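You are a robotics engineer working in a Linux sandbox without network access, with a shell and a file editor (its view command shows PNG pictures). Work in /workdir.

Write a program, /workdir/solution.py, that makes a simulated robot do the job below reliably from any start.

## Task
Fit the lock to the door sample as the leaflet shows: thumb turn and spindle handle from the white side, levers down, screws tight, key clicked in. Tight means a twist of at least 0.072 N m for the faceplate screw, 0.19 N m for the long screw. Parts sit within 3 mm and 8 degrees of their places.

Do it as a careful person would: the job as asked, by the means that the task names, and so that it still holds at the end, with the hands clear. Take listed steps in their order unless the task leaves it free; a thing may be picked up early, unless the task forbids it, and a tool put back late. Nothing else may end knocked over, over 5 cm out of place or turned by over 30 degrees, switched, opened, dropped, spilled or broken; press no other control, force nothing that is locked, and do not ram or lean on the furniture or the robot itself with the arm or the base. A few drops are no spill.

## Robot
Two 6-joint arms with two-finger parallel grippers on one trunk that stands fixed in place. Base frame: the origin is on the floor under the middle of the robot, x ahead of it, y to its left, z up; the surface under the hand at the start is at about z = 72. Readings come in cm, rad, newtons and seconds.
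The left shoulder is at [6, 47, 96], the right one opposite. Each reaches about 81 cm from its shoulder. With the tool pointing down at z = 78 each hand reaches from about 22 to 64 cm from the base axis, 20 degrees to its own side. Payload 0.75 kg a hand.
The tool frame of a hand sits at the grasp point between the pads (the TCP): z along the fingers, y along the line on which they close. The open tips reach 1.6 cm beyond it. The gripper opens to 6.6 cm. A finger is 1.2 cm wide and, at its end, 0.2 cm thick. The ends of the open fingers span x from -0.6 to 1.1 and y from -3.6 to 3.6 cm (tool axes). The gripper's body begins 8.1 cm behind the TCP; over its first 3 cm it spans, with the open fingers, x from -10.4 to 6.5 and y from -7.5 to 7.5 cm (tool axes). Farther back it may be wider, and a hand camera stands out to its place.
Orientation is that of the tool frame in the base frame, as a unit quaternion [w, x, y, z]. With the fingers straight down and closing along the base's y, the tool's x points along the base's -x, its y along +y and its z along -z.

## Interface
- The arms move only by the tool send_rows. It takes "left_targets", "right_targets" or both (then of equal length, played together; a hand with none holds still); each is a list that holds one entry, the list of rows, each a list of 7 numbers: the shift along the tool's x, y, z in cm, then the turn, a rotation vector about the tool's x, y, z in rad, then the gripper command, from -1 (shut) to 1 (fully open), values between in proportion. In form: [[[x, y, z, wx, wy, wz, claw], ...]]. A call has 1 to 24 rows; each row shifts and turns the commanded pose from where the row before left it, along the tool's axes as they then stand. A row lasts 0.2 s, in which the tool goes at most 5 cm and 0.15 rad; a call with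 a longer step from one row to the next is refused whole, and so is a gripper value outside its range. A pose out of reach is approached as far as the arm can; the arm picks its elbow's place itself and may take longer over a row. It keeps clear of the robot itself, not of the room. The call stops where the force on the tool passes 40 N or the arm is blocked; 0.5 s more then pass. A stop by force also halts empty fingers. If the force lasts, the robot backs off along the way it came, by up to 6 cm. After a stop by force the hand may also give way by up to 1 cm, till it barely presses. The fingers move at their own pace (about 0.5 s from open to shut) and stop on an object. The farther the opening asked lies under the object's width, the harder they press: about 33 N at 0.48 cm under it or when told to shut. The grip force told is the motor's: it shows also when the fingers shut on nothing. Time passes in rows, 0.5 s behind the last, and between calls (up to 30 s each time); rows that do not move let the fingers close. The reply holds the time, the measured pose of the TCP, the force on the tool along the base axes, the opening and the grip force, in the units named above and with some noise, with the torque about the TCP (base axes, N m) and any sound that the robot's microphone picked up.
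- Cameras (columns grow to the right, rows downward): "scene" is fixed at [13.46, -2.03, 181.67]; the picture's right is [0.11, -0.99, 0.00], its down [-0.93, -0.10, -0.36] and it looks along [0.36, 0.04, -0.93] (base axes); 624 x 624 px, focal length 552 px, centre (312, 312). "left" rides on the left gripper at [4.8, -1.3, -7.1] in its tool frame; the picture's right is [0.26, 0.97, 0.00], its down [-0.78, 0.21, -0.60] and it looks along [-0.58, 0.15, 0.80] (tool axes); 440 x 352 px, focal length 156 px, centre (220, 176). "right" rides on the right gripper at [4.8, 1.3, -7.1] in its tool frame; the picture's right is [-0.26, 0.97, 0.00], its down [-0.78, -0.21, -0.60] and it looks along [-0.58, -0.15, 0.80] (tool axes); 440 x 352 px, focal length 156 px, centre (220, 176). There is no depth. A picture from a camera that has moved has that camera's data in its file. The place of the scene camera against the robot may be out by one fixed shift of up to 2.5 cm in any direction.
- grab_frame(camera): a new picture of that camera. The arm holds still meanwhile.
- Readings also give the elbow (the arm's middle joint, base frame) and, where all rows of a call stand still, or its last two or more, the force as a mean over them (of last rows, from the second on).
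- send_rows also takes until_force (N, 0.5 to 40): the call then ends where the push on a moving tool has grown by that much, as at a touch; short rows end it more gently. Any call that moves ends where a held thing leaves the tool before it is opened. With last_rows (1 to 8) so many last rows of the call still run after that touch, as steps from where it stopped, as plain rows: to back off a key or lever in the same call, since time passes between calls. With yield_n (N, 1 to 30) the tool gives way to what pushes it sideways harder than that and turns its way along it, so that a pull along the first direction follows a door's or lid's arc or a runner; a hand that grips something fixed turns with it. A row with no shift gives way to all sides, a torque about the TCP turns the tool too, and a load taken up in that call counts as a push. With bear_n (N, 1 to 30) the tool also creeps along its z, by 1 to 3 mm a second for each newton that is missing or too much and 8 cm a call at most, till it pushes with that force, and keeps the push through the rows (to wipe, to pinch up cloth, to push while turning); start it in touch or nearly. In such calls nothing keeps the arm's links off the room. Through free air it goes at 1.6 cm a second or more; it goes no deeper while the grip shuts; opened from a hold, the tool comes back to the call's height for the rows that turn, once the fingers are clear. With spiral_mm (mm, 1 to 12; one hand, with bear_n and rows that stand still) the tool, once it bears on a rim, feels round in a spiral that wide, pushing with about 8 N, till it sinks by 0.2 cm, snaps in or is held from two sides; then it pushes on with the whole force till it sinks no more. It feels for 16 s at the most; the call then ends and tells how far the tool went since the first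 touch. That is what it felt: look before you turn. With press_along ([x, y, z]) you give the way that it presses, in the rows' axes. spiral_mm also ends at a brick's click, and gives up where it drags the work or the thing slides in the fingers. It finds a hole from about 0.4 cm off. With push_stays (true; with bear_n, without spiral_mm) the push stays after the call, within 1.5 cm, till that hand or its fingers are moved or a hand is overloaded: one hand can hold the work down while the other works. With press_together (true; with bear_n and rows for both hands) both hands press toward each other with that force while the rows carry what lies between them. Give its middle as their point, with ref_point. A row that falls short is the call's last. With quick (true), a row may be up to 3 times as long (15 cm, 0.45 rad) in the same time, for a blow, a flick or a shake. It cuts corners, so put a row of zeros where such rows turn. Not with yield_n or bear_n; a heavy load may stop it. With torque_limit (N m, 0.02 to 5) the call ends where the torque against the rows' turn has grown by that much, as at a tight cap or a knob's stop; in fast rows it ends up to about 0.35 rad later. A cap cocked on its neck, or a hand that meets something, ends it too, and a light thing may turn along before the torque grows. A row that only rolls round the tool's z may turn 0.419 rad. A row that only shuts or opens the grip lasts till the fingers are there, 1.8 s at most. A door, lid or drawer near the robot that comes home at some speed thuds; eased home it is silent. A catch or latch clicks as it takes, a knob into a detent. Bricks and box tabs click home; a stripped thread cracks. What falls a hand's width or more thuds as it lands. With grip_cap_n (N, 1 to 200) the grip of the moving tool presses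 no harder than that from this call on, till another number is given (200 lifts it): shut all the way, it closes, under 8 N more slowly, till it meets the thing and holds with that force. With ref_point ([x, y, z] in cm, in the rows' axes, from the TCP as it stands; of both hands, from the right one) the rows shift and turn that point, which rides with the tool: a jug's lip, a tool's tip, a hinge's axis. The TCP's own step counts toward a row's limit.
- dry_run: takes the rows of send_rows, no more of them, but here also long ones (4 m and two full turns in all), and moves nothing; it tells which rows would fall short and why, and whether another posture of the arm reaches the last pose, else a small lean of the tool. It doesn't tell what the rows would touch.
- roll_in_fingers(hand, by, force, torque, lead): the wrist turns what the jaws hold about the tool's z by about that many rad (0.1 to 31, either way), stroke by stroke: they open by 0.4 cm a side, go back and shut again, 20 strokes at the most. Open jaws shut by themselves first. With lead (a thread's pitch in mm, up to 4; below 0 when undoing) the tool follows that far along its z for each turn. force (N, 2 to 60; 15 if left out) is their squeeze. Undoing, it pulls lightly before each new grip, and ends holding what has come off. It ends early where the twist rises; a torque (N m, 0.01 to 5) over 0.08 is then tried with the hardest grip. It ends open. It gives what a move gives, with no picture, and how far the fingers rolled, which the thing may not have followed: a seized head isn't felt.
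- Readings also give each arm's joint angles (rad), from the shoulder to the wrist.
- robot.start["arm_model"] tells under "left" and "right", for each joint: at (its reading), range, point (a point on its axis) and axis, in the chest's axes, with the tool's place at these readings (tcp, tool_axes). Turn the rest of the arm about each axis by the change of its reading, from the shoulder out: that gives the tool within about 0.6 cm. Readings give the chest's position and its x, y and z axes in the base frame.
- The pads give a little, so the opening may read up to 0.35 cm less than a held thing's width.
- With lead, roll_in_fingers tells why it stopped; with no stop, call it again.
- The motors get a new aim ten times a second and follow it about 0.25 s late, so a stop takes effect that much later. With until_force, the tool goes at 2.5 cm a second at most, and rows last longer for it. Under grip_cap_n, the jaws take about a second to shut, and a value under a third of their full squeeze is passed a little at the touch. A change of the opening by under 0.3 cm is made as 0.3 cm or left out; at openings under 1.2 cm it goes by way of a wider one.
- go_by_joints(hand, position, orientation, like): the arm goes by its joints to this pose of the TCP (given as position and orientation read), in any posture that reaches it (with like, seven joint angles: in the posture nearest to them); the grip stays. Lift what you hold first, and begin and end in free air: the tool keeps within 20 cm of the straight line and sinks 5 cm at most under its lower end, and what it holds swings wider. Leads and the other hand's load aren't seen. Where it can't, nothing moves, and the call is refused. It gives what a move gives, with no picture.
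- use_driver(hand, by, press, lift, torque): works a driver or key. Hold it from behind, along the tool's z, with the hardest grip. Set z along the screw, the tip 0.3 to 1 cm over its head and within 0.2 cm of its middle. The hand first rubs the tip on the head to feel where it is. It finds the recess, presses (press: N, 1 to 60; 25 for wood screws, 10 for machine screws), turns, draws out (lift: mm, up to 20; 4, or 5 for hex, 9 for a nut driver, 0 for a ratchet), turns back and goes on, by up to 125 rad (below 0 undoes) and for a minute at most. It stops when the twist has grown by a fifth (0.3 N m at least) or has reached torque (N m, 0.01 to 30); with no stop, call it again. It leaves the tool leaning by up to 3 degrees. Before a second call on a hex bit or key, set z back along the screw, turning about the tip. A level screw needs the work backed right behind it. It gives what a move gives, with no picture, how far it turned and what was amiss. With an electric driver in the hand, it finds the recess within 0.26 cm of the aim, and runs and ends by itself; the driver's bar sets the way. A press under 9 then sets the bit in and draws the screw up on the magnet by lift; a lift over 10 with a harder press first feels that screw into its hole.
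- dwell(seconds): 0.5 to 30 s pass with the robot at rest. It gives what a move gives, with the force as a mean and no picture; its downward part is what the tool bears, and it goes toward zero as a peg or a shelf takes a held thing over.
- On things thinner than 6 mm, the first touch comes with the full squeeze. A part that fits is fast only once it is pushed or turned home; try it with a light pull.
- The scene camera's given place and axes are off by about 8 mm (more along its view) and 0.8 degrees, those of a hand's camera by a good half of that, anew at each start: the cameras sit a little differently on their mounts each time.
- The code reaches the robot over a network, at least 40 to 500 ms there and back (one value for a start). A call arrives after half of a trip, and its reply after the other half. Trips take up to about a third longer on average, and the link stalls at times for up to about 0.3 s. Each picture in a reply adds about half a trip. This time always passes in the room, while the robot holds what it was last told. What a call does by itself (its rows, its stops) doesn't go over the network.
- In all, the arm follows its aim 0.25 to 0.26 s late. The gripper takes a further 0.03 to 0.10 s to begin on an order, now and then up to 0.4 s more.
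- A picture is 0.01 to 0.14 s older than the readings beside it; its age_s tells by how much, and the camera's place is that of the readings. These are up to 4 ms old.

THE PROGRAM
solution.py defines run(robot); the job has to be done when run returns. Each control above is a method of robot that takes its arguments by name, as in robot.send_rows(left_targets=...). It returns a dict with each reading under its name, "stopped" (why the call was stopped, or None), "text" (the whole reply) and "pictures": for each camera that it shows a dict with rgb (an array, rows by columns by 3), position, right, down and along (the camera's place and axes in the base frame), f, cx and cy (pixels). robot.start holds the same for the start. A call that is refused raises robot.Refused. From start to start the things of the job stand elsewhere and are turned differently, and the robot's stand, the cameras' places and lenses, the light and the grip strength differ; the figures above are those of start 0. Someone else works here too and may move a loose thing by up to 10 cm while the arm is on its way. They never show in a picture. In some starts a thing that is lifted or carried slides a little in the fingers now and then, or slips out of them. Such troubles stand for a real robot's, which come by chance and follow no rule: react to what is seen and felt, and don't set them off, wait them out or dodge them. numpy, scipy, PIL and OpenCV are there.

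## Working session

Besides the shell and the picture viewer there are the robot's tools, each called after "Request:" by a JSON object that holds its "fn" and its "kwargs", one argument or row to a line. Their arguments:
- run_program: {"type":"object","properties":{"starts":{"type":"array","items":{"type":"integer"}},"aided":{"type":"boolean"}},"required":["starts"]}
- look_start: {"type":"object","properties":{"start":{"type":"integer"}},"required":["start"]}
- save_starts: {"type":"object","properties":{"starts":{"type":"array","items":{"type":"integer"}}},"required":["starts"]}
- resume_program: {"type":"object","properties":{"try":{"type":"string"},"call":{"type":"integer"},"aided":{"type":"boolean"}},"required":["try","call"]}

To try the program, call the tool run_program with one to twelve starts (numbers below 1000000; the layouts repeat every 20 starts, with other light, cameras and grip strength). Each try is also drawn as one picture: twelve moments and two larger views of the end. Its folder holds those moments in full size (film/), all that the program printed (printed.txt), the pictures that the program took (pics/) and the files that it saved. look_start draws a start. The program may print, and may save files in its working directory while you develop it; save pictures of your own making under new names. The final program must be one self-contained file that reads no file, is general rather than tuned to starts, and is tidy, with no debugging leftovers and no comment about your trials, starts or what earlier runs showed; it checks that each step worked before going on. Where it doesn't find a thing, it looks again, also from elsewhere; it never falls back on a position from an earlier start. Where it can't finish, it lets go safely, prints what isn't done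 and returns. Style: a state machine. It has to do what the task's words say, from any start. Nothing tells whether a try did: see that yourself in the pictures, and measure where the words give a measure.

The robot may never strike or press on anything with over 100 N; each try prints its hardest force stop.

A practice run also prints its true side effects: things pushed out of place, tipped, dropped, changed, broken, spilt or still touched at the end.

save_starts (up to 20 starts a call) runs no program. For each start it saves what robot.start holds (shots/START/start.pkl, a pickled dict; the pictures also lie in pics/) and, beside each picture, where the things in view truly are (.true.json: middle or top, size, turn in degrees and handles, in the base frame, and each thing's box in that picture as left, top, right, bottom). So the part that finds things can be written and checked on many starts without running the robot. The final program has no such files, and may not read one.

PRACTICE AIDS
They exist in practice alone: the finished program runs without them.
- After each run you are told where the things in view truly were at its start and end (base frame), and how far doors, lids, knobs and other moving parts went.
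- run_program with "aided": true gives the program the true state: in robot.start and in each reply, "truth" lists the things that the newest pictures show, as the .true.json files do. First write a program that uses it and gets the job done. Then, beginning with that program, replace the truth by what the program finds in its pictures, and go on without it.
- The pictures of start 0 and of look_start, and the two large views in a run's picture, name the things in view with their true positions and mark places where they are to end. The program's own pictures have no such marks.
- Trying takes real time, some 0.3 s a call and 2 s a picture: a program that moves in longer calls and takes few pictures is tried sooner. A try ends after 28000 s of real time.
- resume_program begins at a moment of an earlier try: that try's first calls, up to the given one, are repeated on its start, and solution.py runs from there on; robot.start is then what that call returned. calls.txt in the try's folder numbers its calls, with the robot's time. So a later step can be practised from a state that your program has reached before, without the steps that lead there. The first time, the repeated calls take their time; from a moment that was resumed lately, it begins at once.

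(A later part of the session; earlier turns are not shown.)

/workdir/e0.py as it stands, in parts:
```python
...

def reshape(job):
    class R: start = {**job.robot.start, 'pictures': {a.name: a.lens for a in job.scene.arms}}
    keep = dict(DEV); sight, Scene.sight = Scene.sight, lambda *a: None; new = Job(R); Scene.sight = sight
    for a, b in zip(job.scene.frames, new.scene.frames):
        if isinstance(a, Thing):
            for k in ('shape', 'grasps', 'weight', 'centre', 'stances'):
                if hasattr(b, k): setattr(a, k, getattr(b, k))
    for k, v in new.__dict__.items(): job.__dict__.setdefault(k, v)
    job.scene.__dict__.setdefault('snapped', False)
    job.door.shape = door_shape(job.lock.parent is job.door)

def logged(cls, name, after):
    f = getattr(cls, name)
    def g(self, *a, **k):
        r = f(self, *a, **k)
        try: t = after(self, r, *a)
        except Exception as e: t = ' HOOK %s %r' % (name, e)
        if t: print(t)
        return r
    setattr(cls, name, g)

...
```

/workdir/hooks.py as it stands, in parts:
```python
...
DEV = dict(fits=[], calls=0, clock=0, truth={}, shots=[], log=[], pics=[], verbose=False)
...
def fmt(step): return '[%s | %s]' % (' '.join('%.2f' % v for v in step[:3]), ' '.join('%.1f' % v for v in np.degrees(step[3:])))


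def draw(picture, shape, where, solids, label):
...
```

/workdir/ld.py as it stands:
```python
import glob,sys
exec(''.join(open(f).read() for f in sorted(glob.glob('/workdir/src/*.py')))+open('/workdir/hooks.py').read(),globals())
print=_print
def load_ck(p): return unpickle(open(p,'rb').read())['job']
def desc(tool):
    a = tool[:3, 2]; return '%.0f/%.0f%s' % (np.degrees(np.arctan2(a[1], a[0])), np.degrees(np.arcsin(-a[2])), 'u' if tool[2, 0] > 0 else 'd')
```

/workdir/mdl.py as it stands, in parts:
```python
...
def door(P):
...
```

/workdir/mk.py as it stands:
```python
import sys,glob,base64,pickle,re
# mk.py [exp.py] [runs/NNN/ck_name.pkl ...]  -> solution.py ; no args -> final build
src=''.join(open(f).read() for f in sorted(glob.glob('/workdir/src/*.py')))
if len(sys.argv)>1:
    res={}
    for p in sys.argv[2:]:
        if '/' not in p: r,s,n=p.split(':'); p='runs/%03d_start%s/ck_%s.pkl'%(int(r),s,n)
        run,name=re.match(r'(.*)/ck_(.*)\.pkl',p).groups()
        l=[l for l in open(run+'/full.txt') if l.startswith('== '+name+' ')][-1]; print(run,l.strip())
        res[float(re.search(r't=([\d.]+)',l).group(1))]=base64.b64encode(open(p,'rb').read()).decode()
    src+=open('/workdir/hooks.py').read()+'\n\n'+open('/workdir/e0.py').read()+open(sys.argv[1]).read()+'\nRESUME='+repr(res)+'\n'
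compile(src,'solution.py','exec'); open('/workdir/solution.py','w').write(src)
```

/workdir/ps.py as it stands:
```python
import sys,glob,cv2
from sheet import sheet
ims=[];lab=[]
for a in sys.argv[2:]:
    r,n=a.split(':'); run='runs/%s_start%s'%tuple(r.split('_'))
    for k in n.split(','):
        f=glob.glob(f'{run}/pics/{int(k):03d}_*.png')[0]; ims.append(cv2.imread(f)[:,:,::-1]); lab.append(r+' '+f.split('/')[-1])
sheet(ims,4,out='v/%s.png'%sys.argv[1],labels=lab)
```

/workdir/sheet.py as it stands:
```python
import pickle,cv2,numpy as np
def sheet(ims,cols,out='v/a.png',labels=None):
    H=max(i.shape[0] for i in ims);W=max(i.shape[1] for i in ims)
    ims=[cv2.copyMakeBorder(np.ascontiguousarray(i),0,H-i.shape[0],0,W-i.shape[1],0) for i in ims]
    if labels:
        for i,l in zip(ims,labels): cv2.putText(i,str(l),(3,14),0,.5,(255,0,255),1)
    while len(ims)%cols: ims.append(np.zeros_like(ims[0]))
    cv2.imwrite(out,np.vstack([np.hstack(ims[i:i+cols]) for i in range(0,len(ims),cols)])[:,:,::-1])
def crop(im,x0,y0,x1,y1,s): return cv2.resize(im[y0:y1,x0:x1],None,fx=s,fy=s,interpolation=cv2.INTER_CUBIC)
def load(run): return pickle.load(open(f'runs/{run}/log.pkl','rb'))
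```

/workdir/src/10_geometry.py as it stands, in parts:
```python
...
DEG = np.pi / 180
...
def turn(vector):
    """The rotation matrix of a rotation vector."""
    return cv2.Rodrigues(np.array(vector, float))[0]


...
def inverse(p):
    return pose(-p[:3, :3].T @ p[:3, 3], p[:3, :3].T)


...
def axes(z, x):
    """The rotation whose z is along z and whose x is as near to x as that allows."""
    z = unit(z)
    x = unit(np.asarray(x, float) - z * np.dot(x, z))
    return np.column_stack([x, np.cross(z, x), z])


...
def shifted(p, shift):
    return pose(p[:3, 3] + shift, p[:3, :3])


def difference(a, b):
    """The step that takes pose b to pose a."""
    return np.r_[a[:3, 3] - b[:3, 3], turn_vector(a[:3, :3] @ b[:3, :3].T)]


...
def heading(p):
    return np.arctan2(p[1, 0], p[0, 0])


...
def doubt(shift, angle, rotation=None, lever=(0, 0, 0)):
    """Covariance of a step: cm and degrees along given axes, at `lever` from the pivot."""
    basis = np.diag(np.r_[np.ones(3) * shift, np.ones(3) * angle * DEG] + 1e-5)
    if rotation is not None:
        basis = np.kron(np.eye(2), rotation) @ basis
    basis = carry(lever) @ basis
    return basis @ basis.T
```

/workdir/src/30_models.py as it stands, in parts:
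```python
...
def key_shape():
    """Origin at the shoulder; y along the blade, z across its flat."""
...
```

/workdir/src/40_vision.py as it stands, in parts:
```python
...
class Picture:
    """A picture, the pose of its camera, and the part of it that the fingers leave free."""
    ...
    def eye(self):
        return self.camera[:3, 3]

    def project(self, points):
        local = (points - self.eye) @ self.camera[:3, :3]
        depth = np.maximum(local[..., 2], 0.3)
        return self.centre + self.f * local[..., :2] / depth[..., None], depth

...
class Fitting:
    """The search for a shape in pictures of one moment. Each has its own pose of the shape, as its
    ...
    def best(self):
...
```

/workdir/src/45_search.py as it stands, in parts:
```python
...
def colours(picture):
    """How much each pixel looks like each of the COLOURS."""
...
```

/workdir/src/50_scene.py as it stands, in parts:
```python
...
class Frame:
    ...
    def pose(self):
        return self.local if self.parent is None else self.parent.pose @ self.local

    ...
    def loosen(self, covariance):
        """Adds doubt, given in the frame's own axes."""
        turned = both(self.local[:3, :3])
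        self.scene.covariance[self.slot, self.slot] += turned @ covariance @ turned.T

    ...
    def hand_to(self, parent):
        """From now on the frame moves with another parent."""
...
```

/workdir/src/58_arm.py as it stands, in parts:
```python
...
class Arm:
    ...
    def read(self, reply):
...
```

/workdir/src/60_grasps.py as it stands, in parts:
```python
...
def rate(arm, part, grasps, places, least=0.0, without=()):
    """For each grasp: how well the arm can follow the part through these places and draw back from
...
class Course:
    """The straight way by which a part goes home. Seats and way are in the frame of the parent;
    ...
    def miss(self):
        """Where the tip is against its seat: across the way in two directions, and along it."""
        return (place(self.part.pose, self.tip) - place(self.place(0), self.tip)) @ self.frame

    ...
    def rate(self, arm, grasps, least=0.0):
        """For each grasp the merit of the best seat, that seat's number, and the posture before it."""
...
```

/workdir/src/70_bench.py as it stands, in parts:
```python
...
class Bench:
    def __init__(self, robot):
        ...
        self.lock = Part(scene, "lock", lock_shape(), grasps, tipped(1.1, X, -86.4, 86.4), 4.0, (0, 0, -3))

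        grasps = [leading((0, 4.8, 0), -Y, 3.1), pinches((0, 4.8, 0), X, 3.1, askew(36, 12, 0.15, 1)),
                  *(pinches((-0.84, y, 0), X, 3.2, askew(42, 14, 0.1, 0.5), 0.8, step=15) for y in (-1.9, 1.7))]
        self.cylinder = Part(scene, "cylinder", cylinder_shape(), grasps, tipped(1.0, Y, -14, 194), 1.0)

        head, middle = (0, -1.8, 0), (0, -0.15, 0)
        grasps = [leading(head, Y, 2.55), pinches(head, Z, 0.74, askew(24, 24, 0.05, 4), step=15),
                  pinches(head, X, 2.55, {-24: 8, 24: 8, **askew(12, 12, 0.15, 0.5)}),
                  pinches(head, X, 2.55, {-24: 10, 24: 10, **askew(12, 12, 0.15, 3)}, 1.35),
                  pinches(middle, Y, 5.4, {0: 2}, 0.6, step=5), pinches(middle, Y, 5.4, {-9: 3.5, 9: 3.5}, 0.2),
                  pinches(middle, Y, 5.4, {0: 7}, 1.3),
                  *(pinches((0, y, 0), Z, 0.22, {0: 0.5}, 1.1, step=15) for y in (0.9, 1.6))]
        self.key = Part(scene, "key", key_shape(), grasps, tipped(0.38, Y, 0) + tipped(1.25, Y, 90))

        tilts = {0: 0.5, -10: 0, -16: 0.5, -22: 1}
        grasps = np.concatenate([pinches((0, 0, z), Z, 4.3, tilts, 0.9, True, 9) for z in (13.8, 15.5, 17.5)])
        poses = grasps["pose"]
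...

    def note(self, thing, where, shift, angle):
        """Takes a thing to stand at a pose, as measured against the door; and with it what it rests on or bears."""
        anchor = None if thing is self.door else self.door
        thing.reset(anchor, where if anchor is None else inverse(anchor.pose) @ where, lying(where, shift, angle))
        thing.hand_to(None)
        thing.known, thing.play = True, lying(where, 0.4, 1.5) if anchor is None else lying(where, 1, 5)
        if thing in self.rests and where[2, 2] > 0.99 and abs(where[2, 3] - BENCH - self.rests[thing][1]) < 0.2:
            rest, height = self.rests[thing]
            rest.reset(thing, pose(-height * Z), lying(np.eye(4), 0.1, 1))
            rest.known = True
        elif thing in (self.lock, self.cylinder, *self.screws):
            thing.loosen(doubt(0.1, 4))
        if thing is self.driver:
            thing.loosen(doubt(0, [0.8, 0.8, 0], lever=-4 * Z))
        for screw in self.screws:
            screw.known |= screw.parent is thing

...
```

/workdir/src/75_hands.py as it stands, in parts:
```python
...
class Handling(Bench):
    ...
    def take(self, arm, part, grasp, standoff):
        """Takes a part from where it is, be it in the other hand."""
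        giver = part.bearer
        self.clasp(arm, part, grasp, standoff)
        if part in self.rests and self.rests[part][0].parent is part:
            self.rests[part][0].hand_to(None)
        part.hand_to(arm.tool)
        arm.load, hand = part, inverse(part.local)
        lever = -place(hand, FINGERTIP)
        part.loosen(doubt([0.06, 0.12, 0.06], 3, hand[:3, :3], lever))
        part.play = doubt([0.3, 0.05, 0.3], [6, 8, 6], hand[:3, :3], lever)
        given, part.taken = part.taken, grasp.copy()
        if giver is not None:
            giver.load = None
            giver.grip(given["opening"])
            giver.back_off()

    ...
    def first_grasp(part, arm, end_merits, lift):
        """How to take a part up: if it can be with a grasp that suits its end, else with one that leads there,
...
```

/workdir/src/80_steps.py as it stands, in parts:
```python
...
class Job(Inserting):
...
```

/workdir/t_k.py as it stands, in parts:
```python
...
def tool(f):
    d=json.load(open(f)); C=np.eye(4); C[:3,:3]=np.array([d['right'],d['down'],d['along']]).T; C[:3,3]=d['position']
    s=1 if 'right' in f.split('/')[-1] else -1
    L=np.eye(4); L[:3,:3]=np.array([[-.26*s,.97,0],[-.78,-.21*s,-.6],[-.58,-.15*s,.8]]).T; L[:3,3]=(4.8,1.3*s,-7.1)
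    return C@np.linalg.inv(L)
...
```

```bash
cd /workdir && cat > t_k4.py <<'E'
exec(open('ld.py').read())
def fam(g):
    P=g['pose']; w=g['width']; n={2.55:0,5.4:1}.get(round(float(w),2),2)
    sk=np.degrees(np.arccos(min(1,abs(P[n,1])))); pt=np.array({0:(0,-1.8,0),1:(0,-.15,0)}.get(n,(0,0,0)))
    return 'w%.1f s%.0f d%.2f'%(w,sk,(inverse(P)@np.r_[pt,1])[2] if n<2 else 0)
def one(a):
    r,s=a.split(':'); job=load_ck(f'runs/{r}_start{s}/ck_KEY.pkl')
    class R: start=pickle.load(open('shots/0/start.pkl','rb'))
    job.robot=R; reshape(job); key=job.key; arm=job.right
    course=Course(key,job.cylinder,[pose(-3*Y)],Y,2.6*Y,2.6,snaps=True)
    end=course.rate(arm,key.grasps)[0]
    places=[shifted(key.pose,3*Z),key.pose]; out=['%s key %s %.0f door %s'%(a,key.pose[:3,3],np.degrees(heading(key.pose)),job.door.pose[:2,3])]
    for hand in (arm,arm.other):
        m,j=rate(hand,key,key.grasps,places); F={}
        for i in np.flatnonzero(np.isfinite(m)): F.setdefault(fam(key.grasps[i]),[]).append(i)
        out.append('  '+hand.name+' '+'; '.join('%s n%d %.1f'%(f,len(v),m[v].max()) for f,v in F.items()))
    for k in range(2):
        h,_,g,_=job.first_grasp(key,arm,end,3); out.append('   -> %s %s %s'%(h.name,fam(g),desc(key.pose@g['pose'])))
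    return '\n'.join(out)
if __name__=='__main__':
    from multiprocessing import Pool
    with Pool(4) as p:
        for o in p.map(one,sys.argv[1:]): print(o)
E
nproc; OMP_NUM_THREADS=1 python3 t_k4.py 094:144 094:151 092:133 094:157 092:125 099:140 099:214 099:236 093:123 109:155
```

```text
2multiprocessing.pool.RemoteTraceback: 
"""
Traceback (most recent call last):
  File "/workdir/t_k4.py", line 9, in one
    job.robot=R; reshape(job); key=job.key; arm=job.right
                 ^^^^^^^
NameError: name 'reshape' is not defined. Did you mean: 'Shape'?
"""

The above exception was the direct cause of the following exception:

Traceback (most recent call last):
  File "/workdir/t_k4.py", line 23, in <module>
    for o in p.map(one,sys.argv[1:]): print(o)
             ~~~~~^^^^^^^^^^^^^^^^^^
NameError: name 'reshape' is not defined
```

```bash
cd /workdir && cat >> ld.py <<'E'
_e0=open('/workdir/e0.py').read(); exec(_e0[_e0.index('def reshape'):_e0.index('def logged')],globals())
def job_at(a,state):
    r,s=a.split(':'); job=load_ck('runs/%03d_start%s/ck_%s.pkl'%(int(r),s,state))
    class R: start=pickle.load(open(sorted(glob.glob('shots/*/start.pkl'))[0],'rb'))
    job.robot=R; reshape(job); return job
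E
python3 - <<'E'
s=open('/workdir/t_k4.py').read()
i=s.index("    r,s=a.split"); j=s.index("key=job.key; arm")
s=s[:i]+"    job=job_at(a,'KEY'); "+s[j:]
open('/workdir/t_k4.py','w').write(s.replace('Pool(4)','Pool(2)'))
E
OMP_NUM_THREADS=1 python3 t_k4.py 094:144 094:151 092:133 094:157 092:125 099:140 099:214 099:236 093:123 109:155
```

```text
094:144 key [ 67.06 -17.83  74.41] 4 door [52.58 -4.25]
  right w2.5 s24 d1.00 n4 -4.8; w2.5 s24 d1.35 n5 -6.3; w5.4 s9 d0.20 n3 -0.2
  left 
   -> right w5.4 s9 d0.20 21/59d
   -> right w2.5 s24 d1.00 41/59u
094:151 key [ 67.99 -18.4   74.43] -2 door [48.56 -4.05]
  right w2.5 s24 d1.00 n2 -4.9; w2.5 s24 d1.35 n2 -6.3; w5.4 s0 d0.60 n10 1.5; w5.4 s9 d0.20 n6 0.1; w5.4 s0 d1.30 n5 -3.3
  left 
   -> right w5.4 s0 d0.60 -2/45d
   -> right w5.4 s0 d0.60 -2/45d
092:133 key [ 70.53 -19.82  74.41] 6 door [43.06 -5.12]
  right w5.4 s0 d0.60 n8 1.2; w5.4 s9 d0.20 n4 -0.4; w5.4 s0 d1.30 n5 -3.6
  left 
   -> right w5.4 s0 d0.60 6/45d
   -> right w5.4 s0 d0.60 6/45d
094:157 key [ 65.96 -15.27  74.4 ] 7 door [45.97 -1.72]
  right w2.5 s24 d1.00 n6 -4.9; w2.5 s24 d1.35 n5 -6.4; w5.4 s0 d0.60 n11 1.9; w5.4 s9 d0.20 n9 0.2; w5.4 s0 d1.30 n6 -3.0
  left 
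   -> right w5.4 s0 d0.60 7/50d
   -> right w5.4 s0 d0.60 7/50d
092:125 key [ 66.95 -17.16  74.42] -0 door [44.77  2.91]
  right w5.4 s0 d0.60 n2 0.1; w5.4 s0 d1.30 n1 -5.2
  left 
   -> right w5.4 s0 d0.60 -0/55d
   -> right w5.4 s0 d0.60 -0/55d
099:140 key [ 67.96 -18.6   74.42] -5 door [38.31  0.23]
  right w2.5 s24 d1.00 n5 -4.6; w2.5 s24 d1.35 n5 -6.1; w5.4 s0 d0.60 n10 1.4; w5.4 s9 d0.20 n6 0.0; w5.4 s0 d1.30 n5 -3.4
  left 
   -> right w5.4 s0 d0.60 -5/45d
   -> right w5.4 s0 d0.60 -5/45d
099:214 key [ 66.04 -13.28  74.43] 35 door [43.11  6.9 ]
  right w5.4 s0 d0.60 n7 1.7; w5.4 s9 d0.20 n3 0.0; w5.4 s0 d1.30 n4 -3.0
  left 
   -> right w5.4 s0 d0.60 35/50d
   -> right w5.4 s0 d0.60 35/50d
099:236 key [ 60.6  -19.63  74.41] 16 door [52.09  6.61]
  right w2.5 s24 d1.00 n10 -3.3; w2.5 s12 d1.00 n7 2.0; w2.5 s24 d1.35 n11 -4.7; w2.5 s12 d1.35 n7 -0.3; w5.4 s0 d0.60 n11 3.4; w5.4 s9 d0.20 n13 1.7; w5.4 s0 d1.30 n6 -1.4
  left 
   -> right w2.5 s12 d1.00 55/74d
   -> right w2.5 s12 d1.00 55/74d
093:123 key [ 59.92 -18.69  74.44] -15 door [51.7   0.06]
  right w2.5 s24 d1.00 n12 -2.6; w2.5 s12 d1.00 n12 3.2; w2.5 s0 d1.00 n5 4.5; w2.5 s24 d1.35 n12 -4.4; w2.5 s12 d1.35 n13 0.9; w2.5 s0 d1.35 n5 2.1; w5.4 s0 d0.60 n22 2.6; w5.4 s9 d0.20 n12 1.5; w5.4 s0 d1.30 n11 -2.2
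  left 
   -> right w2.5 s0 d1.00 75/60d
   -> right w2.5 s0 d1.00 75/60d
109:155 key [ 64.13 -14.74  74.47] -40 door [52.16  5.19]
  right w2.5 s24 d1.00 n4 -3.9; w2.5 s12 d1.00 n1 0.8; w2.5 s24 d1.35 n5 -5.8; w2.5 s12 d1.35 n1 -1.8
  left 
   -> right w2.5 s12 d1.00 18/67d
   -> right w2.5 s12 d1.00 18/67d
```

```bash
cd /workdir && cat src/40_vision.py
```

```text
# ----------------------------------------------------------------------------
# Vision: fitting shapes to the edges of a picture.
# ----------------------------------------------------------------------------

def sharp(slope, around):
    """What is left of a slope beyond that around it: much of an outline, little of a gleam or shadow."""
    return 1.4 * (slope - np.clip(around, np.minimum(slope, 0), np.maximum(slope, 0)))


class Picture:
    """A picture, the pose of its camera, and the part of it that the fingers leave free."""
    TURNS, SPREADS = 16, (15, 9, 5, 3, 1)

    def __init__(self, data, camera):
        self.rgb = np.asarray(data["rgb"], np.float32)
        self.camera = camera
        self.f, self.centre = data["f"], np.array([data["cx"], data["cy"]]) - 0.5
        self.free = np.ones(self.rgb.shape[:2], bool)
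        self.maps = {}

    @cached_property
    def channels(self):
        red, green, blue = cv2.split(self.rgb)
        channels = cv2.merge([(red + green + blue) / 3, 1.2 * (red - blue), 1.2 * (red - green)])
        return cv2.GaussianBlur(channels, (0, 0), 0.6)

    @cached_property
    def gain(self):
        return 130 / (cv2.GaussianBlur(self.channels[..., 0], (0, 0), 5) + 40)

    @cached_property
    def slopes(self):
        """To the right and downward, for each channel."""
        smooth = cv2.GaussianBlur(self.channels, (0, 0), 0.7)
        slopes = [cv2.Sobel(smooth, cv2.CV_32F, dx, 1 - dx, scale=0.125) * self.gain[..., None] for dx in (1, 0)]
        return np.array([cv2.split(sharp(slope, cv2.GaussianBlur(slope, (0, 0), 2))) for slope in slopes])

    @property
    def eye(self):
        return self.camera[:3, 3]

    def project(self, points):
        local = (points - self.eye) @ self.camera[:3, :3]
        depth = np.maximum(local[..., 2], 0.3)
        return self.centre + self.f * local[..., :2] / depth[..., None], depth

    def shows(self, pixels, border=3):
        height, width = self.free.shape
        u, v = np.round(pixels[..., 0]).astype(int), np.round(pixels[..., 1]).astype(int)
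        inside = (u >= border) & (u < width - border) & (v >= border) & (v < height - border)
        return inside & self.free[np.clip(v, 0, height - 1), np.clip(u, 0, width - 1)]

    def cover(self, points, margin):
        """Marks the hull of the points as hidden."""
        blind = np.zeros(self.free.shape, np.uint8)
        cv2.fillConvexPoly(blind, cv2.convexHull(self.project(points)[0].astype(np.int32)), 1)
        self.free &= cv2.dilate(blind, np.ones((2 * margin + 1,) * 2, np.uint8)) == 0

    @staticmethod
    def strength(slope, cue):
        """How much the channels' slopes across an edge look like the expected ones."""
        size = np.sqrt((slope ** 2).sum(0))
        signed = sum(channel * CUES[cue, i] for i, channel in enumerate(slope))
        return np.where(cue == ANY, size, np.maximum(1.2 * signed, 0.3 * size))

    def edge_maps(self, kind):
        """For a kind of edge, by cue and direction: how near such an edge is, at several spreads."""
        if kind not in self.maps:
            cue, sector = divmod(kind, self.TURNS)
            c, s = np.float32(turn(Z * 2 * np.pi * sector / self.TURNS)[:2, 0])
            across, along = self.slopes[0] * c + self.slopes[1] * s, self.slopes[1] * c - self.slopes[0] * s
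            value = np.maximum(self.strength(across, cue) - np.sqrt((along ** 2).sum(0)) - 1, 0)
            peak = cv2.dilate(value, None)
            value = value / (peak + 5) * value / (peak + 1e-3)
            value[~self.free] = value[[0, -1]] = value[:, [0, -1]] = 0.25
            value = (255 * value).astype(np.uint8)
            self.maps[kind] = [cv2.blur(cv2.dilate(value, np.ones((n, n))), (n, n)) for n in self.SPREADS]
        return self.maps[kind]

    def likeness(self, kinds, level, pixels):
        """How near each row of pixels lies to edges of their kinds, from 0 to 1."""
        height, width = self.free.shape
        u, v = (np.clip((pixels[..., i] + 0.5).astype(np.int32), 0, size - 1) for i, size in enumerate((width, height)))
        kinds, which = np.unique(kinds, return_inverse=True)
        maps = np.array([self.edge_maps(kind)[level] for kind in kinds])
        return maps.take((which * height + v) * width + u).mean(-1) / 255


class Sighting:
    """The edge points that a picture should show of a shape at a pose."""

    def __init__(self, picture, shape, where, solids=()):
        self.picture, self.origin = picture, where[:3, 3]
        rotation = where[:3, :3]
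        rows, keep = shape.edges_from(place(inverse(where), picture.eye))
        points = place(where, rows[:, :3])
        pixels, depth = picture.project(points)
        keep &= (depth > 1.5) & picture.shows(pixels)
        keep[keep] = ~hidden(picture.eye, points[keep], shape.solids_at(where) + list(solids))
        self.index = np.flatnonzero(keep)
        rows, self.points, self.pixels = rows[keep], points[keep], pixels[keep]
        ahead = (np.eye(3)[:2] * picture.f - (self.pixels - picture.centre)[..., None] * Z) / depth[keep, None, None]
        ahead = ahead @ picture.camera[:3, :3].T
        self.flow = np.concatenate([ahead, np.cross((self.points - self.origin)[:, None], ahead)], 2)
        tangent = np.einsum("nij,nj->ni", ahead, rows[:, 3:6] @ rotation.T)
        outward = np.einsum("nij,nj->ni", ahead, rows[:, 6:9] @ rotation.T)
        self.normals = unit(tangent[:, ::-1] * [1, -1])
        self.normals[(self.normals * outward).sum(1) < 0] *= -1
        self.cues = rows[:, 9].astype(int)
        self.weights = rows[:, 10] * np.minimum(np.linalg.norm(tangent, axis=1) * rows[:, 11] / 3, 1.5)
        self.across = np.einsum("ni,nij->nj", self.normals, self.flow)

    def sample(self, count):
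        """So many of the points, chosen by weight, and their kinds of edge."""
        share = np.cumsum(self.weights) / self.weights.sum()
        chosen = np.searchsorted(share, (np.arange(count) + 0.5) / count)
        angles = np.arctan2(self.normals[chosen, 1], self.normals[chosen, 0])
        sectors = np.round(angles / (2 * np.pi) * Picture.TURNS).astype(int) % Picture.TURNS
        sectors = np.where(self.cues[chosen] == ANY, sectors % (Picture.TURNS // 2), sectors)
        return chosen, self.cues[chosen] * Picture.TURNS + sectors

    def search(self, covariance, count):
        """The steps within the covariance that best lay the points on edges, best first."""
        chosen, kinds = self.sample(200)
        flow, across = self.flow[chosen].reshape(-1, 6), self.across[chosen]
        prior, metric = np.linalg.inv(covariance), across.T @ across / len(across)
        steps = np.vstack([np.zeros(6), RANDOM.normal(size=(5000, 6)) @ np.linalg.cholesky(covariance).T * 1.2])
        reach = np.sqrt(np.trace(metric @ covariance))
        for level, spread in enumerate(Picture.SPREADS):
            if spread > 2 * reach + 3:
                continue
            for _ in range(2):
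                pixels = self.pixels[chosen] + (steps @ flow.T).reshape(len(steps), -1, 2)
                score = self.picture.likeness(kinds, level, pixels) - 0.002 * ((steps @ prior) * steps).sum(1)
                best = self.distinct(steps[np.argsort(-score)[:600]], metric, 0.3 * spread, 100)
                scatter = np.linalg.cholesky(np.linalg.inv(prior * 4 + metric * 6 / (0.5 * spread + 0.5) ** 2))
                steps = np.vstack([best, np.repeat(best, 2000 // len(best), 0)])
                steps[len(best):] += RANDOM.normal(size=(len(steps) - len(best), 6)) @ scatter.T
        return self.distinct(best, metric, 1.5, count)

    @staticmethod
    def distinct(steps, metric, apart, count):
        """The first steps that differ from each other by so many pixels."""
        inner = steps @ metric @ steps.T
        near = np.diag(inner)[:, None] + np.diag(inner) - 2 * inner < apart ** 2
        left, taken = np.ones(len(steps), bool), []
        while left.any() and len(taken) < count:
            taken.append(left.argmax())
            left &= ~near[taken[-1]]
        return steps[taken]

    def measure(self, reach):
        """For each point: how far off the nearest fitting edge is, in pixels, and how clear."""
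        offsets = np.arange(-reach - 3, reach + 3.01, 0.5)
        line = self.pixels[:, None] + offsets[:, None] * self.normals[:, None]
        side = (self.normals[:, ::-1] * [1, -1])[:, None]
        profile = sum(cv2.remap(self.picture.channels, (line + k * side).astype(np.float32), None, cv2.INTER_CUBIC,
                                borderMode=cv2.BORDER_REPLICATE) for k in (-1, 0, 1)) / 3
        u, v = np.round(self.pixels).astype(int).T
        slope = (profile[:, 2:] - profile[:, :-2]) * self.picture.gain[v, u, None, None]
        slope = 0.75 * sharp(slope[:, 4:-4], (slope[:, :-8] + slope[:, 8:]) / 2)
        value = Picture.strength(np.moveaxis(slope, 2, 0), self.cues[:, None])
        before, here, after = value[:, :-2], value[:, 1:-1], value[:, 2:]
        offsets = offsets[6:-6]
        merit = np.where((here > before) & (here >= after), here, 0) * np.exp(-0.5 * (offsets / (0.6 * reach)) ** 2)
        rows, best = np.arange(len(value)), merit.argmax(1)
        before, here, after = before[rows, best], here[rows, best], after[rows, best]
        offset = offsets[best] + np.clip(0.25 * (after - before) / (2 * here - before - after + 1e-6), -0.3, 0.3)
        clarity = np.where(merit[rows, best] > 0, here ** 2 / (here ** 2 + 36), 0)
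        return offset, clarity


class Fit:
    """Where each picture shows a shape, how surely, and the share of its edges that they show there."""

    def __init__(self, poses, covariance, support=0.0, extent=0.0):
        self.poses, self.covariance, self.support, self.extent = poses, covariance, support, extent

    @property
    def proof(self):
        """The support, which counts for less where little of the shape is in view."""
        return self.support * self.extent / (self.extent + 5)

    def steps(self, guess):
        return np.concatenate([difference(where, guess) for where in self.poses])


class Fitting:
    """The search for a shape in pictures of one moment. Each has its own pose of the shape, as its
    camera may be off; the covariance of the steps from the guess to these poses ties them together."""

    def __init__(self, pictures, solids, shape, guess, covariance):
        self.pictures, self.shape, self.guess = pictures, shape, guess
        outline = shape.balls(guess)[:, :3]
        self.solids = [in_front(picture.eye, outline, others, 4) for picture, others in zip(pictures, solids)]
        self.start, self.prior = Fit([guess] * len(pictures), covariance), np.linalg.inv(covariance)

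    def sighting(self, fit, i):
        return Sighting(self.pictures[i], self.shape, fit.poses[i], self.solids[i])

    def merit(self, fit):
        step = fit.steps(self.guess)
        return fit.support - 0.003 * step @ self.prior @ step / len(self.pictures)

    def refine(self, fit, step, used):
        """Moves a fit by a step and draws it onto the nearest edges of the pictures that are used."""
        for reach in (4, 3, 2, 2):
            fit = Fit([nudged(*pair) for pair in zip(fit.poses, step.reshape(-1, 6))], fit.covariance)
            sightings = [(i, self.sighting(fit, i)) for i in used]
            sightings = [(i, sighting) for i, sighting in sightings if sighting.weights.sum() > 3]
            if not sightings:
                return self.start
            offset, clarity = np.hstack([sighting.measure(reach) for _, sighting in sightings])
            weights = np.hstack([sighting.weights for _, sighting in sightings])
            across = np.vstack([np.kron(np.eye(len(fit.poses))[i], sighting.across) for i, sighting in sightings])
            step, back = 0 * step, -fit.steps(self.guess)
            for scale in (0.5, 0.35, 0.25, 0.25):
                agreement = 1 / (1 + ((offset - across @ step) / (scale * reach)) ** 2)
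                weighted = across.T * (weights * clarity * agreement)
                covariance = np.linalg.inv(weighted @ across + self.prior)
                step = covariance @ (weighted @ offset + self.prior @ back)
        found = clarity * np.exp(-0.5 * ((offset - across @ step) / 0.8) ** 2)
        return Fit([nudged(*pair) for pair in zip(fit.poses, step.reshape(-1, 6))], covariance,
                   np.average(found, weights=weights), weights.sum())

    def leads(self, fit, i, covariance, count):
        """Steps from a fit, within the covariance, that lay the shape on edges of one picture."""
        sighting, own = self.sighting(fit, i), slice(6 * i, 6 * i + 6)
        if sighting.weights.sum() <= 3:
            return []
        steps = sighting.search(covariance[own, own], count)
        return steps @ np.linalg.solve(covariance[own, own], covariance[own])

    def best(self):
        every, still = range(len(self.pictures)), np.zeros(len(self.prior))
        fits = [self.refine(self.start, still, every)]
        for i in every:
            for step in self.leads(self.start, i, self.start.covariance, 3):
                fit = self.refine(self.start, step, [i])
                for j in set(every) - {i}:
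                    fit = self.refine(fit, next(iter(self.leads(fit, j, 2 * fit.covariance, 1)), still), every)
                fits.append(fit)
        best = max(fits, key=self.merit)
        for i in every:
            if np.abs(self.sighting(best, i).across @ difference(best.poses[i], self.guess)).max(initial=0) > 6:
                fits += [self.refine(best, step, every) for step in self.leads(best, i, 0.1 * self.start.covariance, 3)]
        return max(fits, key=self.merit)
```

```bash
cd /workdir && cat > t_k5.py <<'E'
exec(open('ld.py').read())
import json
from sheet import sheet
def pic(run,k):
    f=glob.glob(f'runs/{run}/pics/{k}_*.json')[0]; d=json.load(open(f)); d['rgb']=cv2.imread(f[:-4]+'png')[:,:,::-1]
    return Picture(d,pose(d['position'],axes(d['along'],d['right'])))
sh=key_shape(); ims=[]
for k in (1160,1186,1189,1191,1206,1209,1223,1226,1238,1242,1244,1261):
    p=pic('130_start304',k); red=colours(p)[...,3]>.5
    # start: on the ray through the red blob nearest to the true place
    n,lab,st,cen=cv2.connectedComponentsWithStats(red.astype(np.uint8)); px=p.project(np.array([63.7,-19,72.5]))[0]
    c=min([i for i in range(1,n) if st[i,4]>200],key=lambda i:np.linalg.norm(cen[i]-px)); ray=p.camera[:3,:3]@np.r_[(cen[c]-p.centre)/p.f,1]
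    head=p.eye+ray*(72.5-p.eye[2])/ray[2]; best=None
    for yaw in (50,63,75,20,0):
      for roll in (-15,0,15):
        R=turn(Z*yaw*DEG)@turn(Y*roll*DEG); g=pose(head+R@[0,1.6,0],R)
        f=Fitting([p],[[]],sh,g,doubt(.5,8)).best(); f=Fitting([p],[[]],sh,f.poses[0],doubt(.3,5)).best()
        if best is None or f.support>best.support: best=f
    P=best.poses[0]; print(k,'%.2f/%.0f'%(best.support,best.extent),P[:3,3],'yaw %.0f'%np.degrees(heading(P)),'z',P[:3,2])
    ims.append(draw(p,sh,P,[],str(k)))
sheet(ims,4)
E
OMP_NUM_THREADS=1 python3 t_k5.py
```

```text
1160 0.88/50 [ 64.27 -18.8   72.43] yaw 113 z [-0.08  0.16  0.98]
1186 0.79/83 [ 65.17 -16.23  71.76] yaw 26 z [-0.17  0.12  0.98]
1189 0.75/65 [ 65.37 -16.36  71.71] yaw 26 z [-0.18  0.12  0.98]
1191 0.75/72 [ 65.39 -16.33  71.68] yaw 26 z [-0.18  0.12  0.98]
1206 0.80/91 [ 65.03 -16.17  71.63] yaw 26 z [-0.16  0.13  0.98]
1209 0.76/65 [ 65.35 -16.33  71.72] yaw 27 z [-0.18  0.11  0.98]
1223 0.76/93 [ 65.21 -16.6   71.34] yaw 25 z [-0.13  0.16  0.98]
1226 0.76/59 [ 65.07 -15.46  72.24] yaw 27 z [-0.19  0.11  0.98]
1238 0.79/95 [ 65.18 -16.26  71.81] yaw 27 z [-0.18  0.11  0.98]
1242 0.75/64 [ 65.35 -16.39  71.74] yaw 27 z [-0.17  0.1   0.98]
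1244 0.76/70 [ 65.35 -16.3   71.69] yaw 27 z [-0.18  0.1   0.98]
1261 0.76/58 [ 65.03 -15.47  72.25] yaw 27 z [-0.18  0.11  0.98]
```

View /workdir/v/a.png

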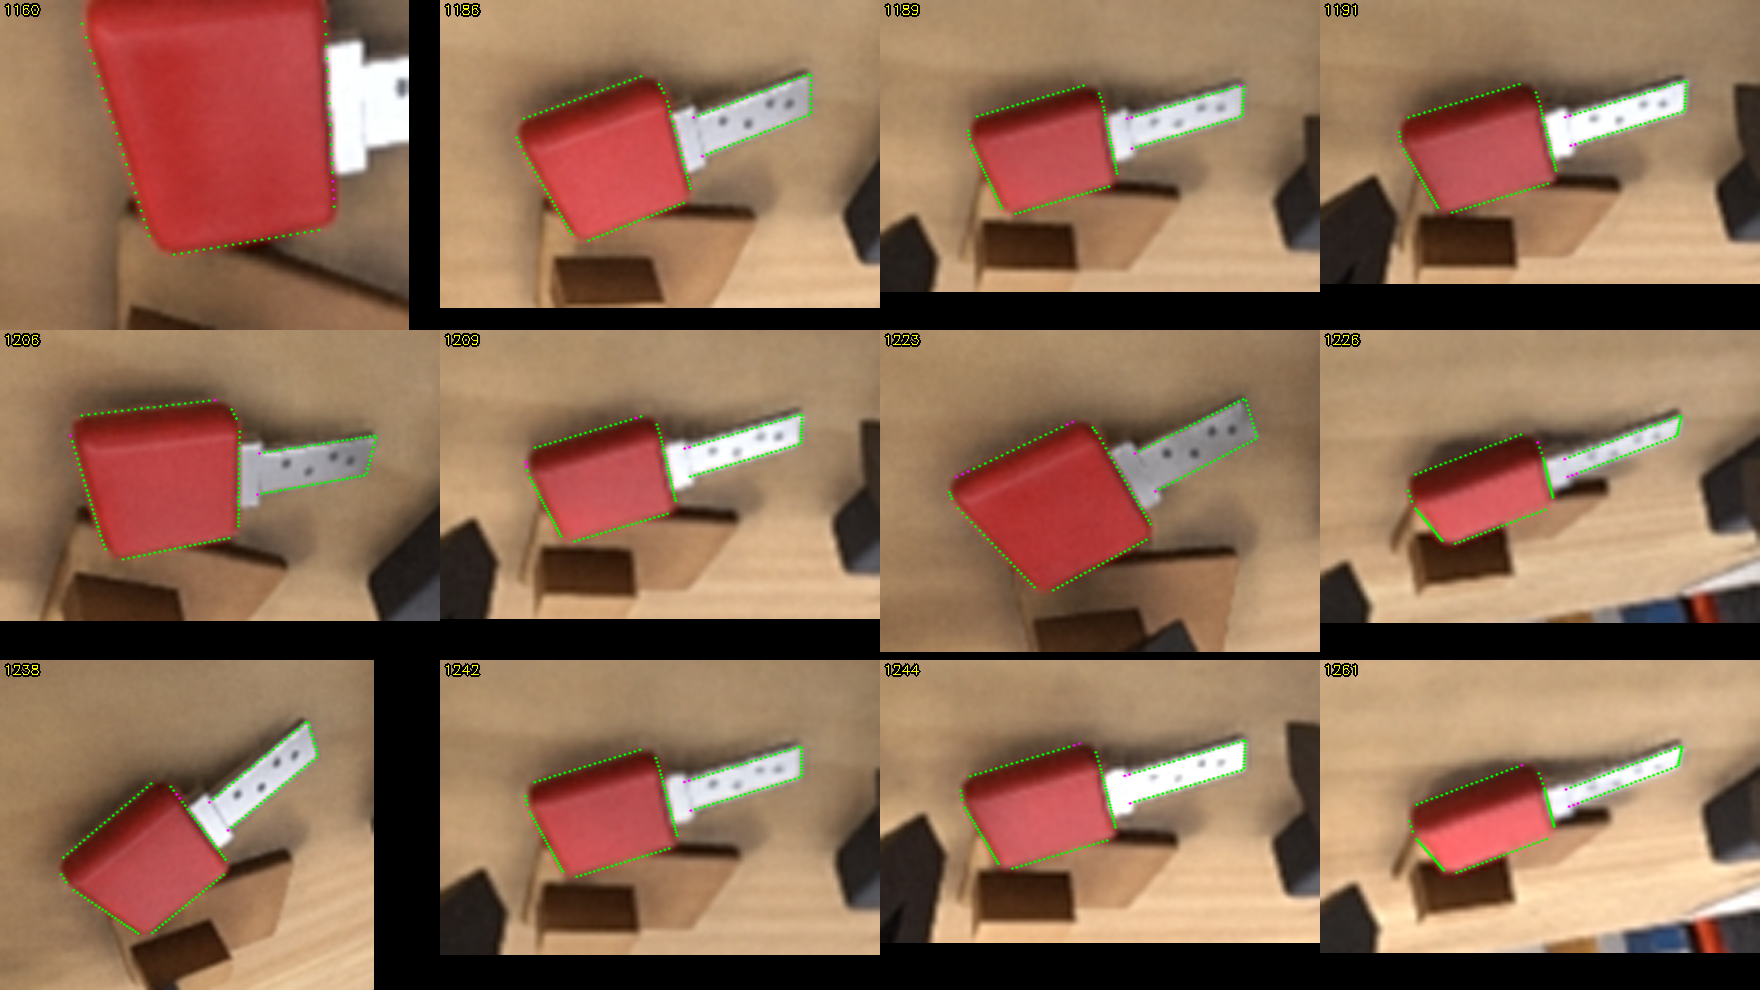

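```bash
cd /workdir && python3 ps.py a 130_304:676,700,717,718,778,779,845,861,996,1058,1094,1120; python3 - <<'E'
L=[l.split() for l in open('/workdir/runs/130_start304/calls.txt')]
t=[float(l[1]) for l in L]
ab={'send_rows':'','grab_frame':'P','go_by_joints':'J'}
print(' '.join((l[0]+':' if l[3]!='send_rows' else '')+ab[l[3]]+('%.1f'%(t[i]-t[i-1]) if l[3]=='send_rows' else '') for i,l in enumerate(L) if 630<i<1095))
E
```

```text
1.3 1.1 1.1 1.7 1.8 1.5 638:J 639:J 1.7 641:J 642:P 643:J 644:J 645:J 1.3 1.9 5.3 1.5 1.3 1.3 1.5 1.3 1.5 1.2 5.6 0.9 658:P 659:P 12.1 661:P 5.3 1.3 1.7 665:P 1.6 667:P 1.5 1.1 4.1 1.1 5.3 673:P 1.8 675:P 1.7 1.2 0.9 0.9 0.9 1.3 1.3 1.3 1.3 1.1 0.9 1.1 1.5 1.5 1.3 1.5 1.3 1.3 1.3 1.5 1.1 1.3 1.7 1.8 1.7 1.7 1.0 703:J 704:J 705:J 706:J 1.2 1.9 5.1 1.3 1.3 1.3 1.5 1.3 1.5 1.1 5.3 718:P 719:P 10.7 721:P 4.6 1.2 1.5 5.3 726:P 727:P 2.3 729:P 730:P 2.2 1.3 4.1 1.1 5.6 3.3 737:P 2.0 739:P 1.8 1.3 1.3 1.3 1.2 1.5 1.4 1.3 1.3 1.7 1.3 1.5 5.5 2.9 1.1 1.3 1.3 1.3 1.4 1.1 5.5 4.3 1.1 1.3 1.4 1.5 5.5 5.5 1.7 1.5 1.3 1.3 1.7 1.5 1.5 1.3 1.1 1.3 1.8 779:J 780:J 1.9 782:J 783:P 784:J 785:J 786:J 1.3 1.9 5.3 1.3 1.2 1.3 1.3 1.2 1.3 1.1 4.5 798:P 799:P 8.3 5.6 3.5 2.1 1.1 1.3 1.6 5.2 808:P 5.3 5.6 2.3 812:P 4.9 1.5 3.1 816:P 3.1 818:P 3.0 820:P 2.7 822:P 2.8 824:P 2.9 1.3 3.1 828:P 3.2 830:P 2.9 832:P 2.8 834:P 3.0 836:P 3.0 6.2 839:P 2.9 5.6 1.5 843:P 1.8 845:P 1.7 1.1 1.3 2.1 850:P 2.4 5.6 1.5 1.3 5.5 4.5 857:P 858:P 1.6 860:P 861:P 1.7 1.1 1.3 1.3 1.9 867:P 868:P 4.6 5.5 5.5 3.7 1.1 5.1 875:P 876:P 2.0 878:P 879:P 1.7 1.3 1.3 1.7 884:P 885:P 6.0 1.0 5.6 5.8 0.8 891:P 892:P 2.6 894:P 895:P 2.1 1.1 4.1 1.2 5.7 2.1 902:P 1.8 904:P 1.8 1.3 0.9 1.3 1.5 1.3 1.1 1.2 1.5 1.4 1.4 1.5 1.5 1.2 1.5 1.3 1.1 1.2 1.7 1.7 1.7 1.6 927:J 928:J 1.7 930:J 931:P 932:J 933:J 934:J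 1.3 1.9 5.3 1.3 1.3 1.1 1.2 1.2 1.2 1.1 4.6 946:P 947:P 11.5 949:P 4.9 1.3 1.6 5.5 1.2 955:P 956:P 2.6 958:P 959:P 2.4 0.9 4.1 1.1 5.6 2.5 966:P 1.9 968:P 1.8 1.3 1.3 1.1 1.3 1.1 1.5 1.3 1.5 1.3 1.5 1.3 1.3 1.3 0.9 1.1 1.7 1.7 1.8 988:J 989:J 1.9 991:J 992:P 993:J 994:J 995:J 1.3 1.9 5.1 1.3 1.3 1.2 1.3 1.1 1.5 1.3 5.2 1007:P 1008:P 12.2 1010:P 5.0 1.3 1.5 4.4 1015:P 1016:P 3.2 1018:P 1019:P 2.6 1.1 4.4 1.1 4.0 1025:P 1.9 1027:P 1.9 1.1 0.9 1.1 0.9 1.3 1.5 1.1 1.3 1.1 1.5 1.5 1.3 1.5 1.3 1.5 1.3 1.3 1.0 1.1 1.7 1.7 1.8 1.3 1052:J 1053:P 1.3 1.3 1.9 1057:J 1.4 1.9 1060:P 1061:P 6.1 2.1 1064:P 2.5 5.9 1.9 1068:P 1.7 1070:P 1.7 1.3 1073:J 1074:J 1075:J 1.9 5.3 1078:J 1.1 1.9 5.5 0.9 5.4 1084:P 5.5 4.8 1087:P 5.0 5.4 1090:P 3.1 1092:P 1.5 3.1 1095:P
```

View /workdir/v/a.png

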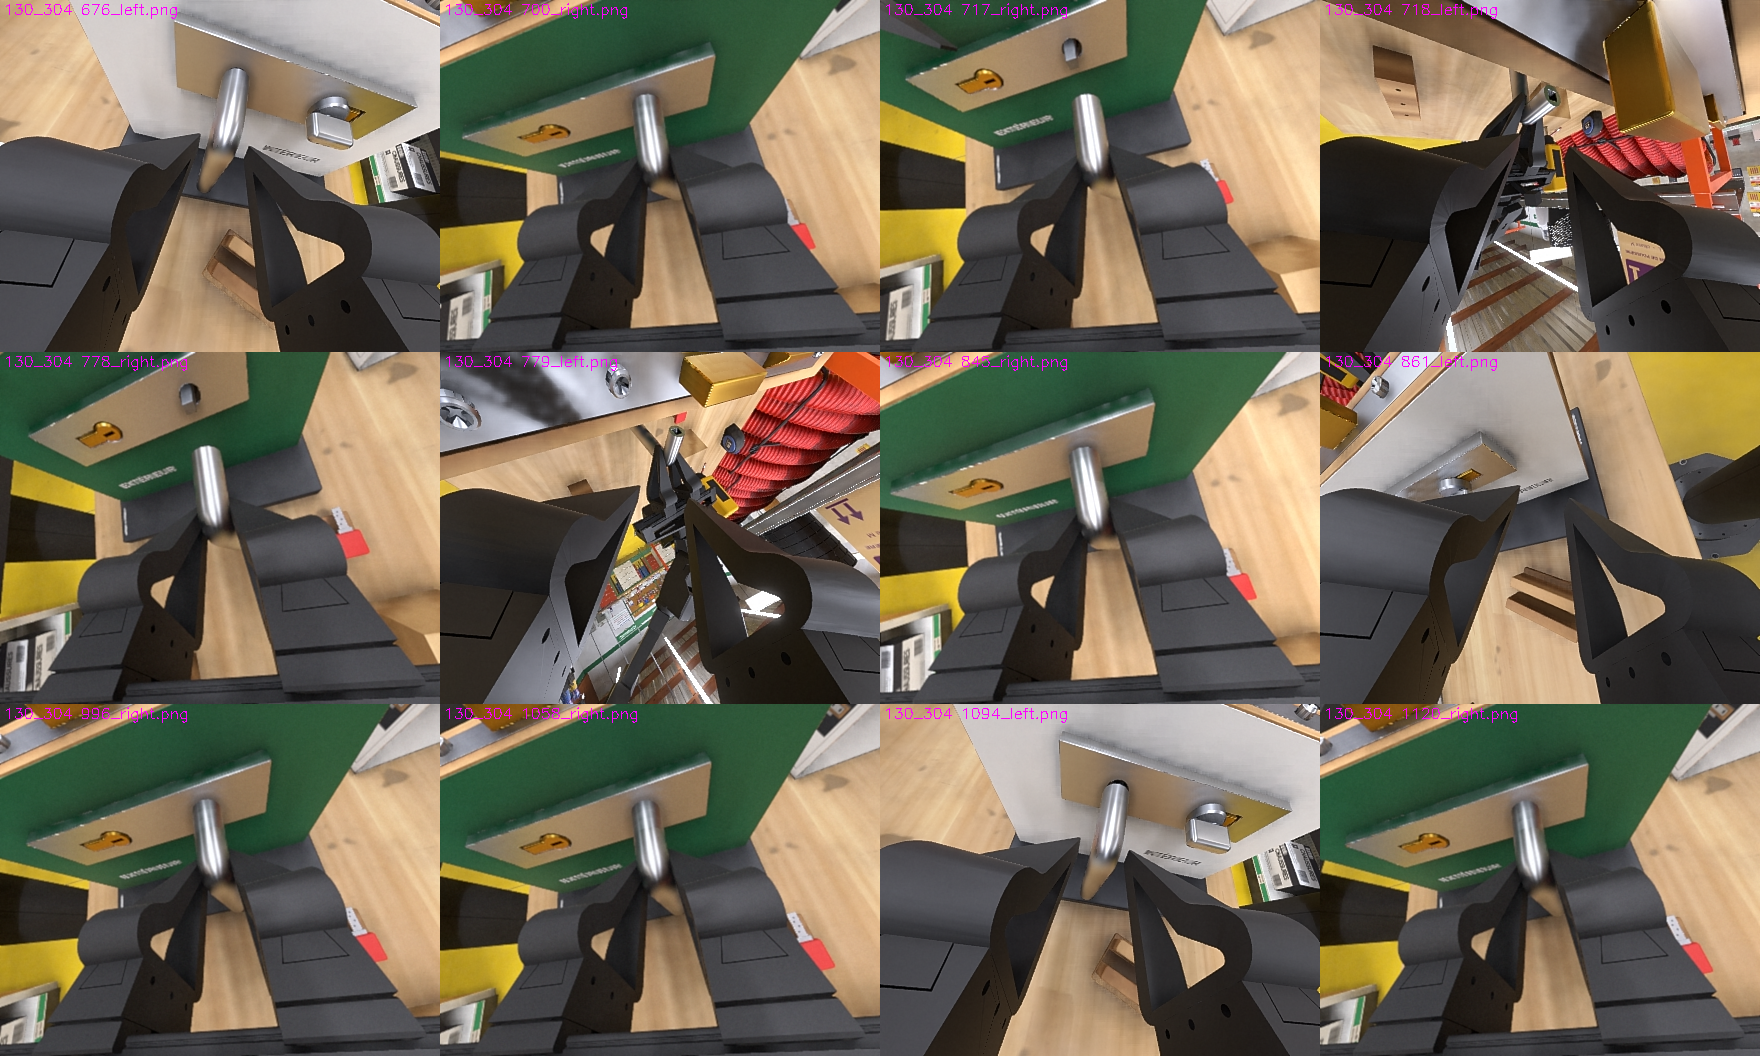

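```bash
cd /workdir && cat ed.py && python3 - <<'E'
import re
def sub(f,a,b):
    s=open(f).read(); assert s.count(a)==1,(f,a,s.count(a)); open(f,'w').write(s.replace(a,b))
B='/workdir/src/70_bench.py'; H='/workdir/src/75_hands.py'
sub(B,"{-24: 8, 24: 8, **","{-24: 14, 24: 14, **")
sub(B,"{-24: 10, 24: 10, **","{-24: 16, 24: 16, **")
sub(B,'''    def note(self, thing, where, shift, angle):
        """Takes a thing to stand at a pose, as measured against the door; and with it what it rests on or bears."""
        anchor = None if thing is self.door else self.door
''','''    def leave_rest(self, thing):
        if thing in self.rests and self.rests[thing][0].parent is thing:
            self.rests[thing][0].hand_to(None)

    def note(self, thing, where, shift, angle):
        """Takes a thing to stand at a pose, as measured against the door; and with it what it rests on or bears.
        What has fallen may lean on something."""
        anchor = None if thing is self.door else self.door
        self.leave_rest(thing)
''')
sub(B,'''        elif thing in (self.lock, self.cylinder, *self.screws):
            thing.loosen(doubt(0.1, 4))
''','''        elif thing in (*self.rests, *self.screws) or isinstance(thing, Part) and thing.taken is not None:
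            thing.loosen(doubt(0.15, 8) if thing is self.key else doubt(0.1, 4))
''')
sub(H,'''        if part in self.rests and self.rests[part][0].parent is part:
            self.rests[part][0].hand_to(None)
''','''        self.leave_rest(part)
''')
E
cat > e8.py <<'E'
_call8 = Arm.call
def _c8(self, method, **k):
    before = [a.tool.pose for a in self.scene.arms]
    r = _call8(self, method, **k)
    if k.get('press_together'):
        c = DEV['course']
        print(' together c%d %d miss %s snap %s' % (DEV['calls'], k['bear_n'], c.miss(), self.scene.snapped), *['| %s %s F%s' % (a.name[0], fmt(difference(a.tool.pose, b)), a.force.round(0)) for a, b in zip(self.scene.arms, before)])
    return r
Arm.call = _c8
_sq8 = Job.squeeze
def _s8(self, course):
    print(' squeeze', course.part.name, *[desc(a.tool.pose) for a in self.scene.arms])
    return _sq8(self, course)
Job.squeeze = _s8
def develop(job): pass
E
python3 mk.py e8.py
```

```text
def sub(f,a,b,n=1):
    f=f if '.' in f else __import__('glob').glob('/workdir/src/%s*'%f)[0]
    s=open(f).read(); assert s.count(a)>=1,(f,a); open(f,'w').write(s.replace(a,b) if n==0 else s.replace(a,b,n))
def cut(f,a,b,new):
    f=f if '.' in f else __import__('glob').glob('/workdir/src/%s*'%f)[0]
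    s=open(f).read(); i=s.index(a); j=len(s) if b is None else s.index(b,i+1); open(f,'w').write(s[:i]+new+s[j:])
```

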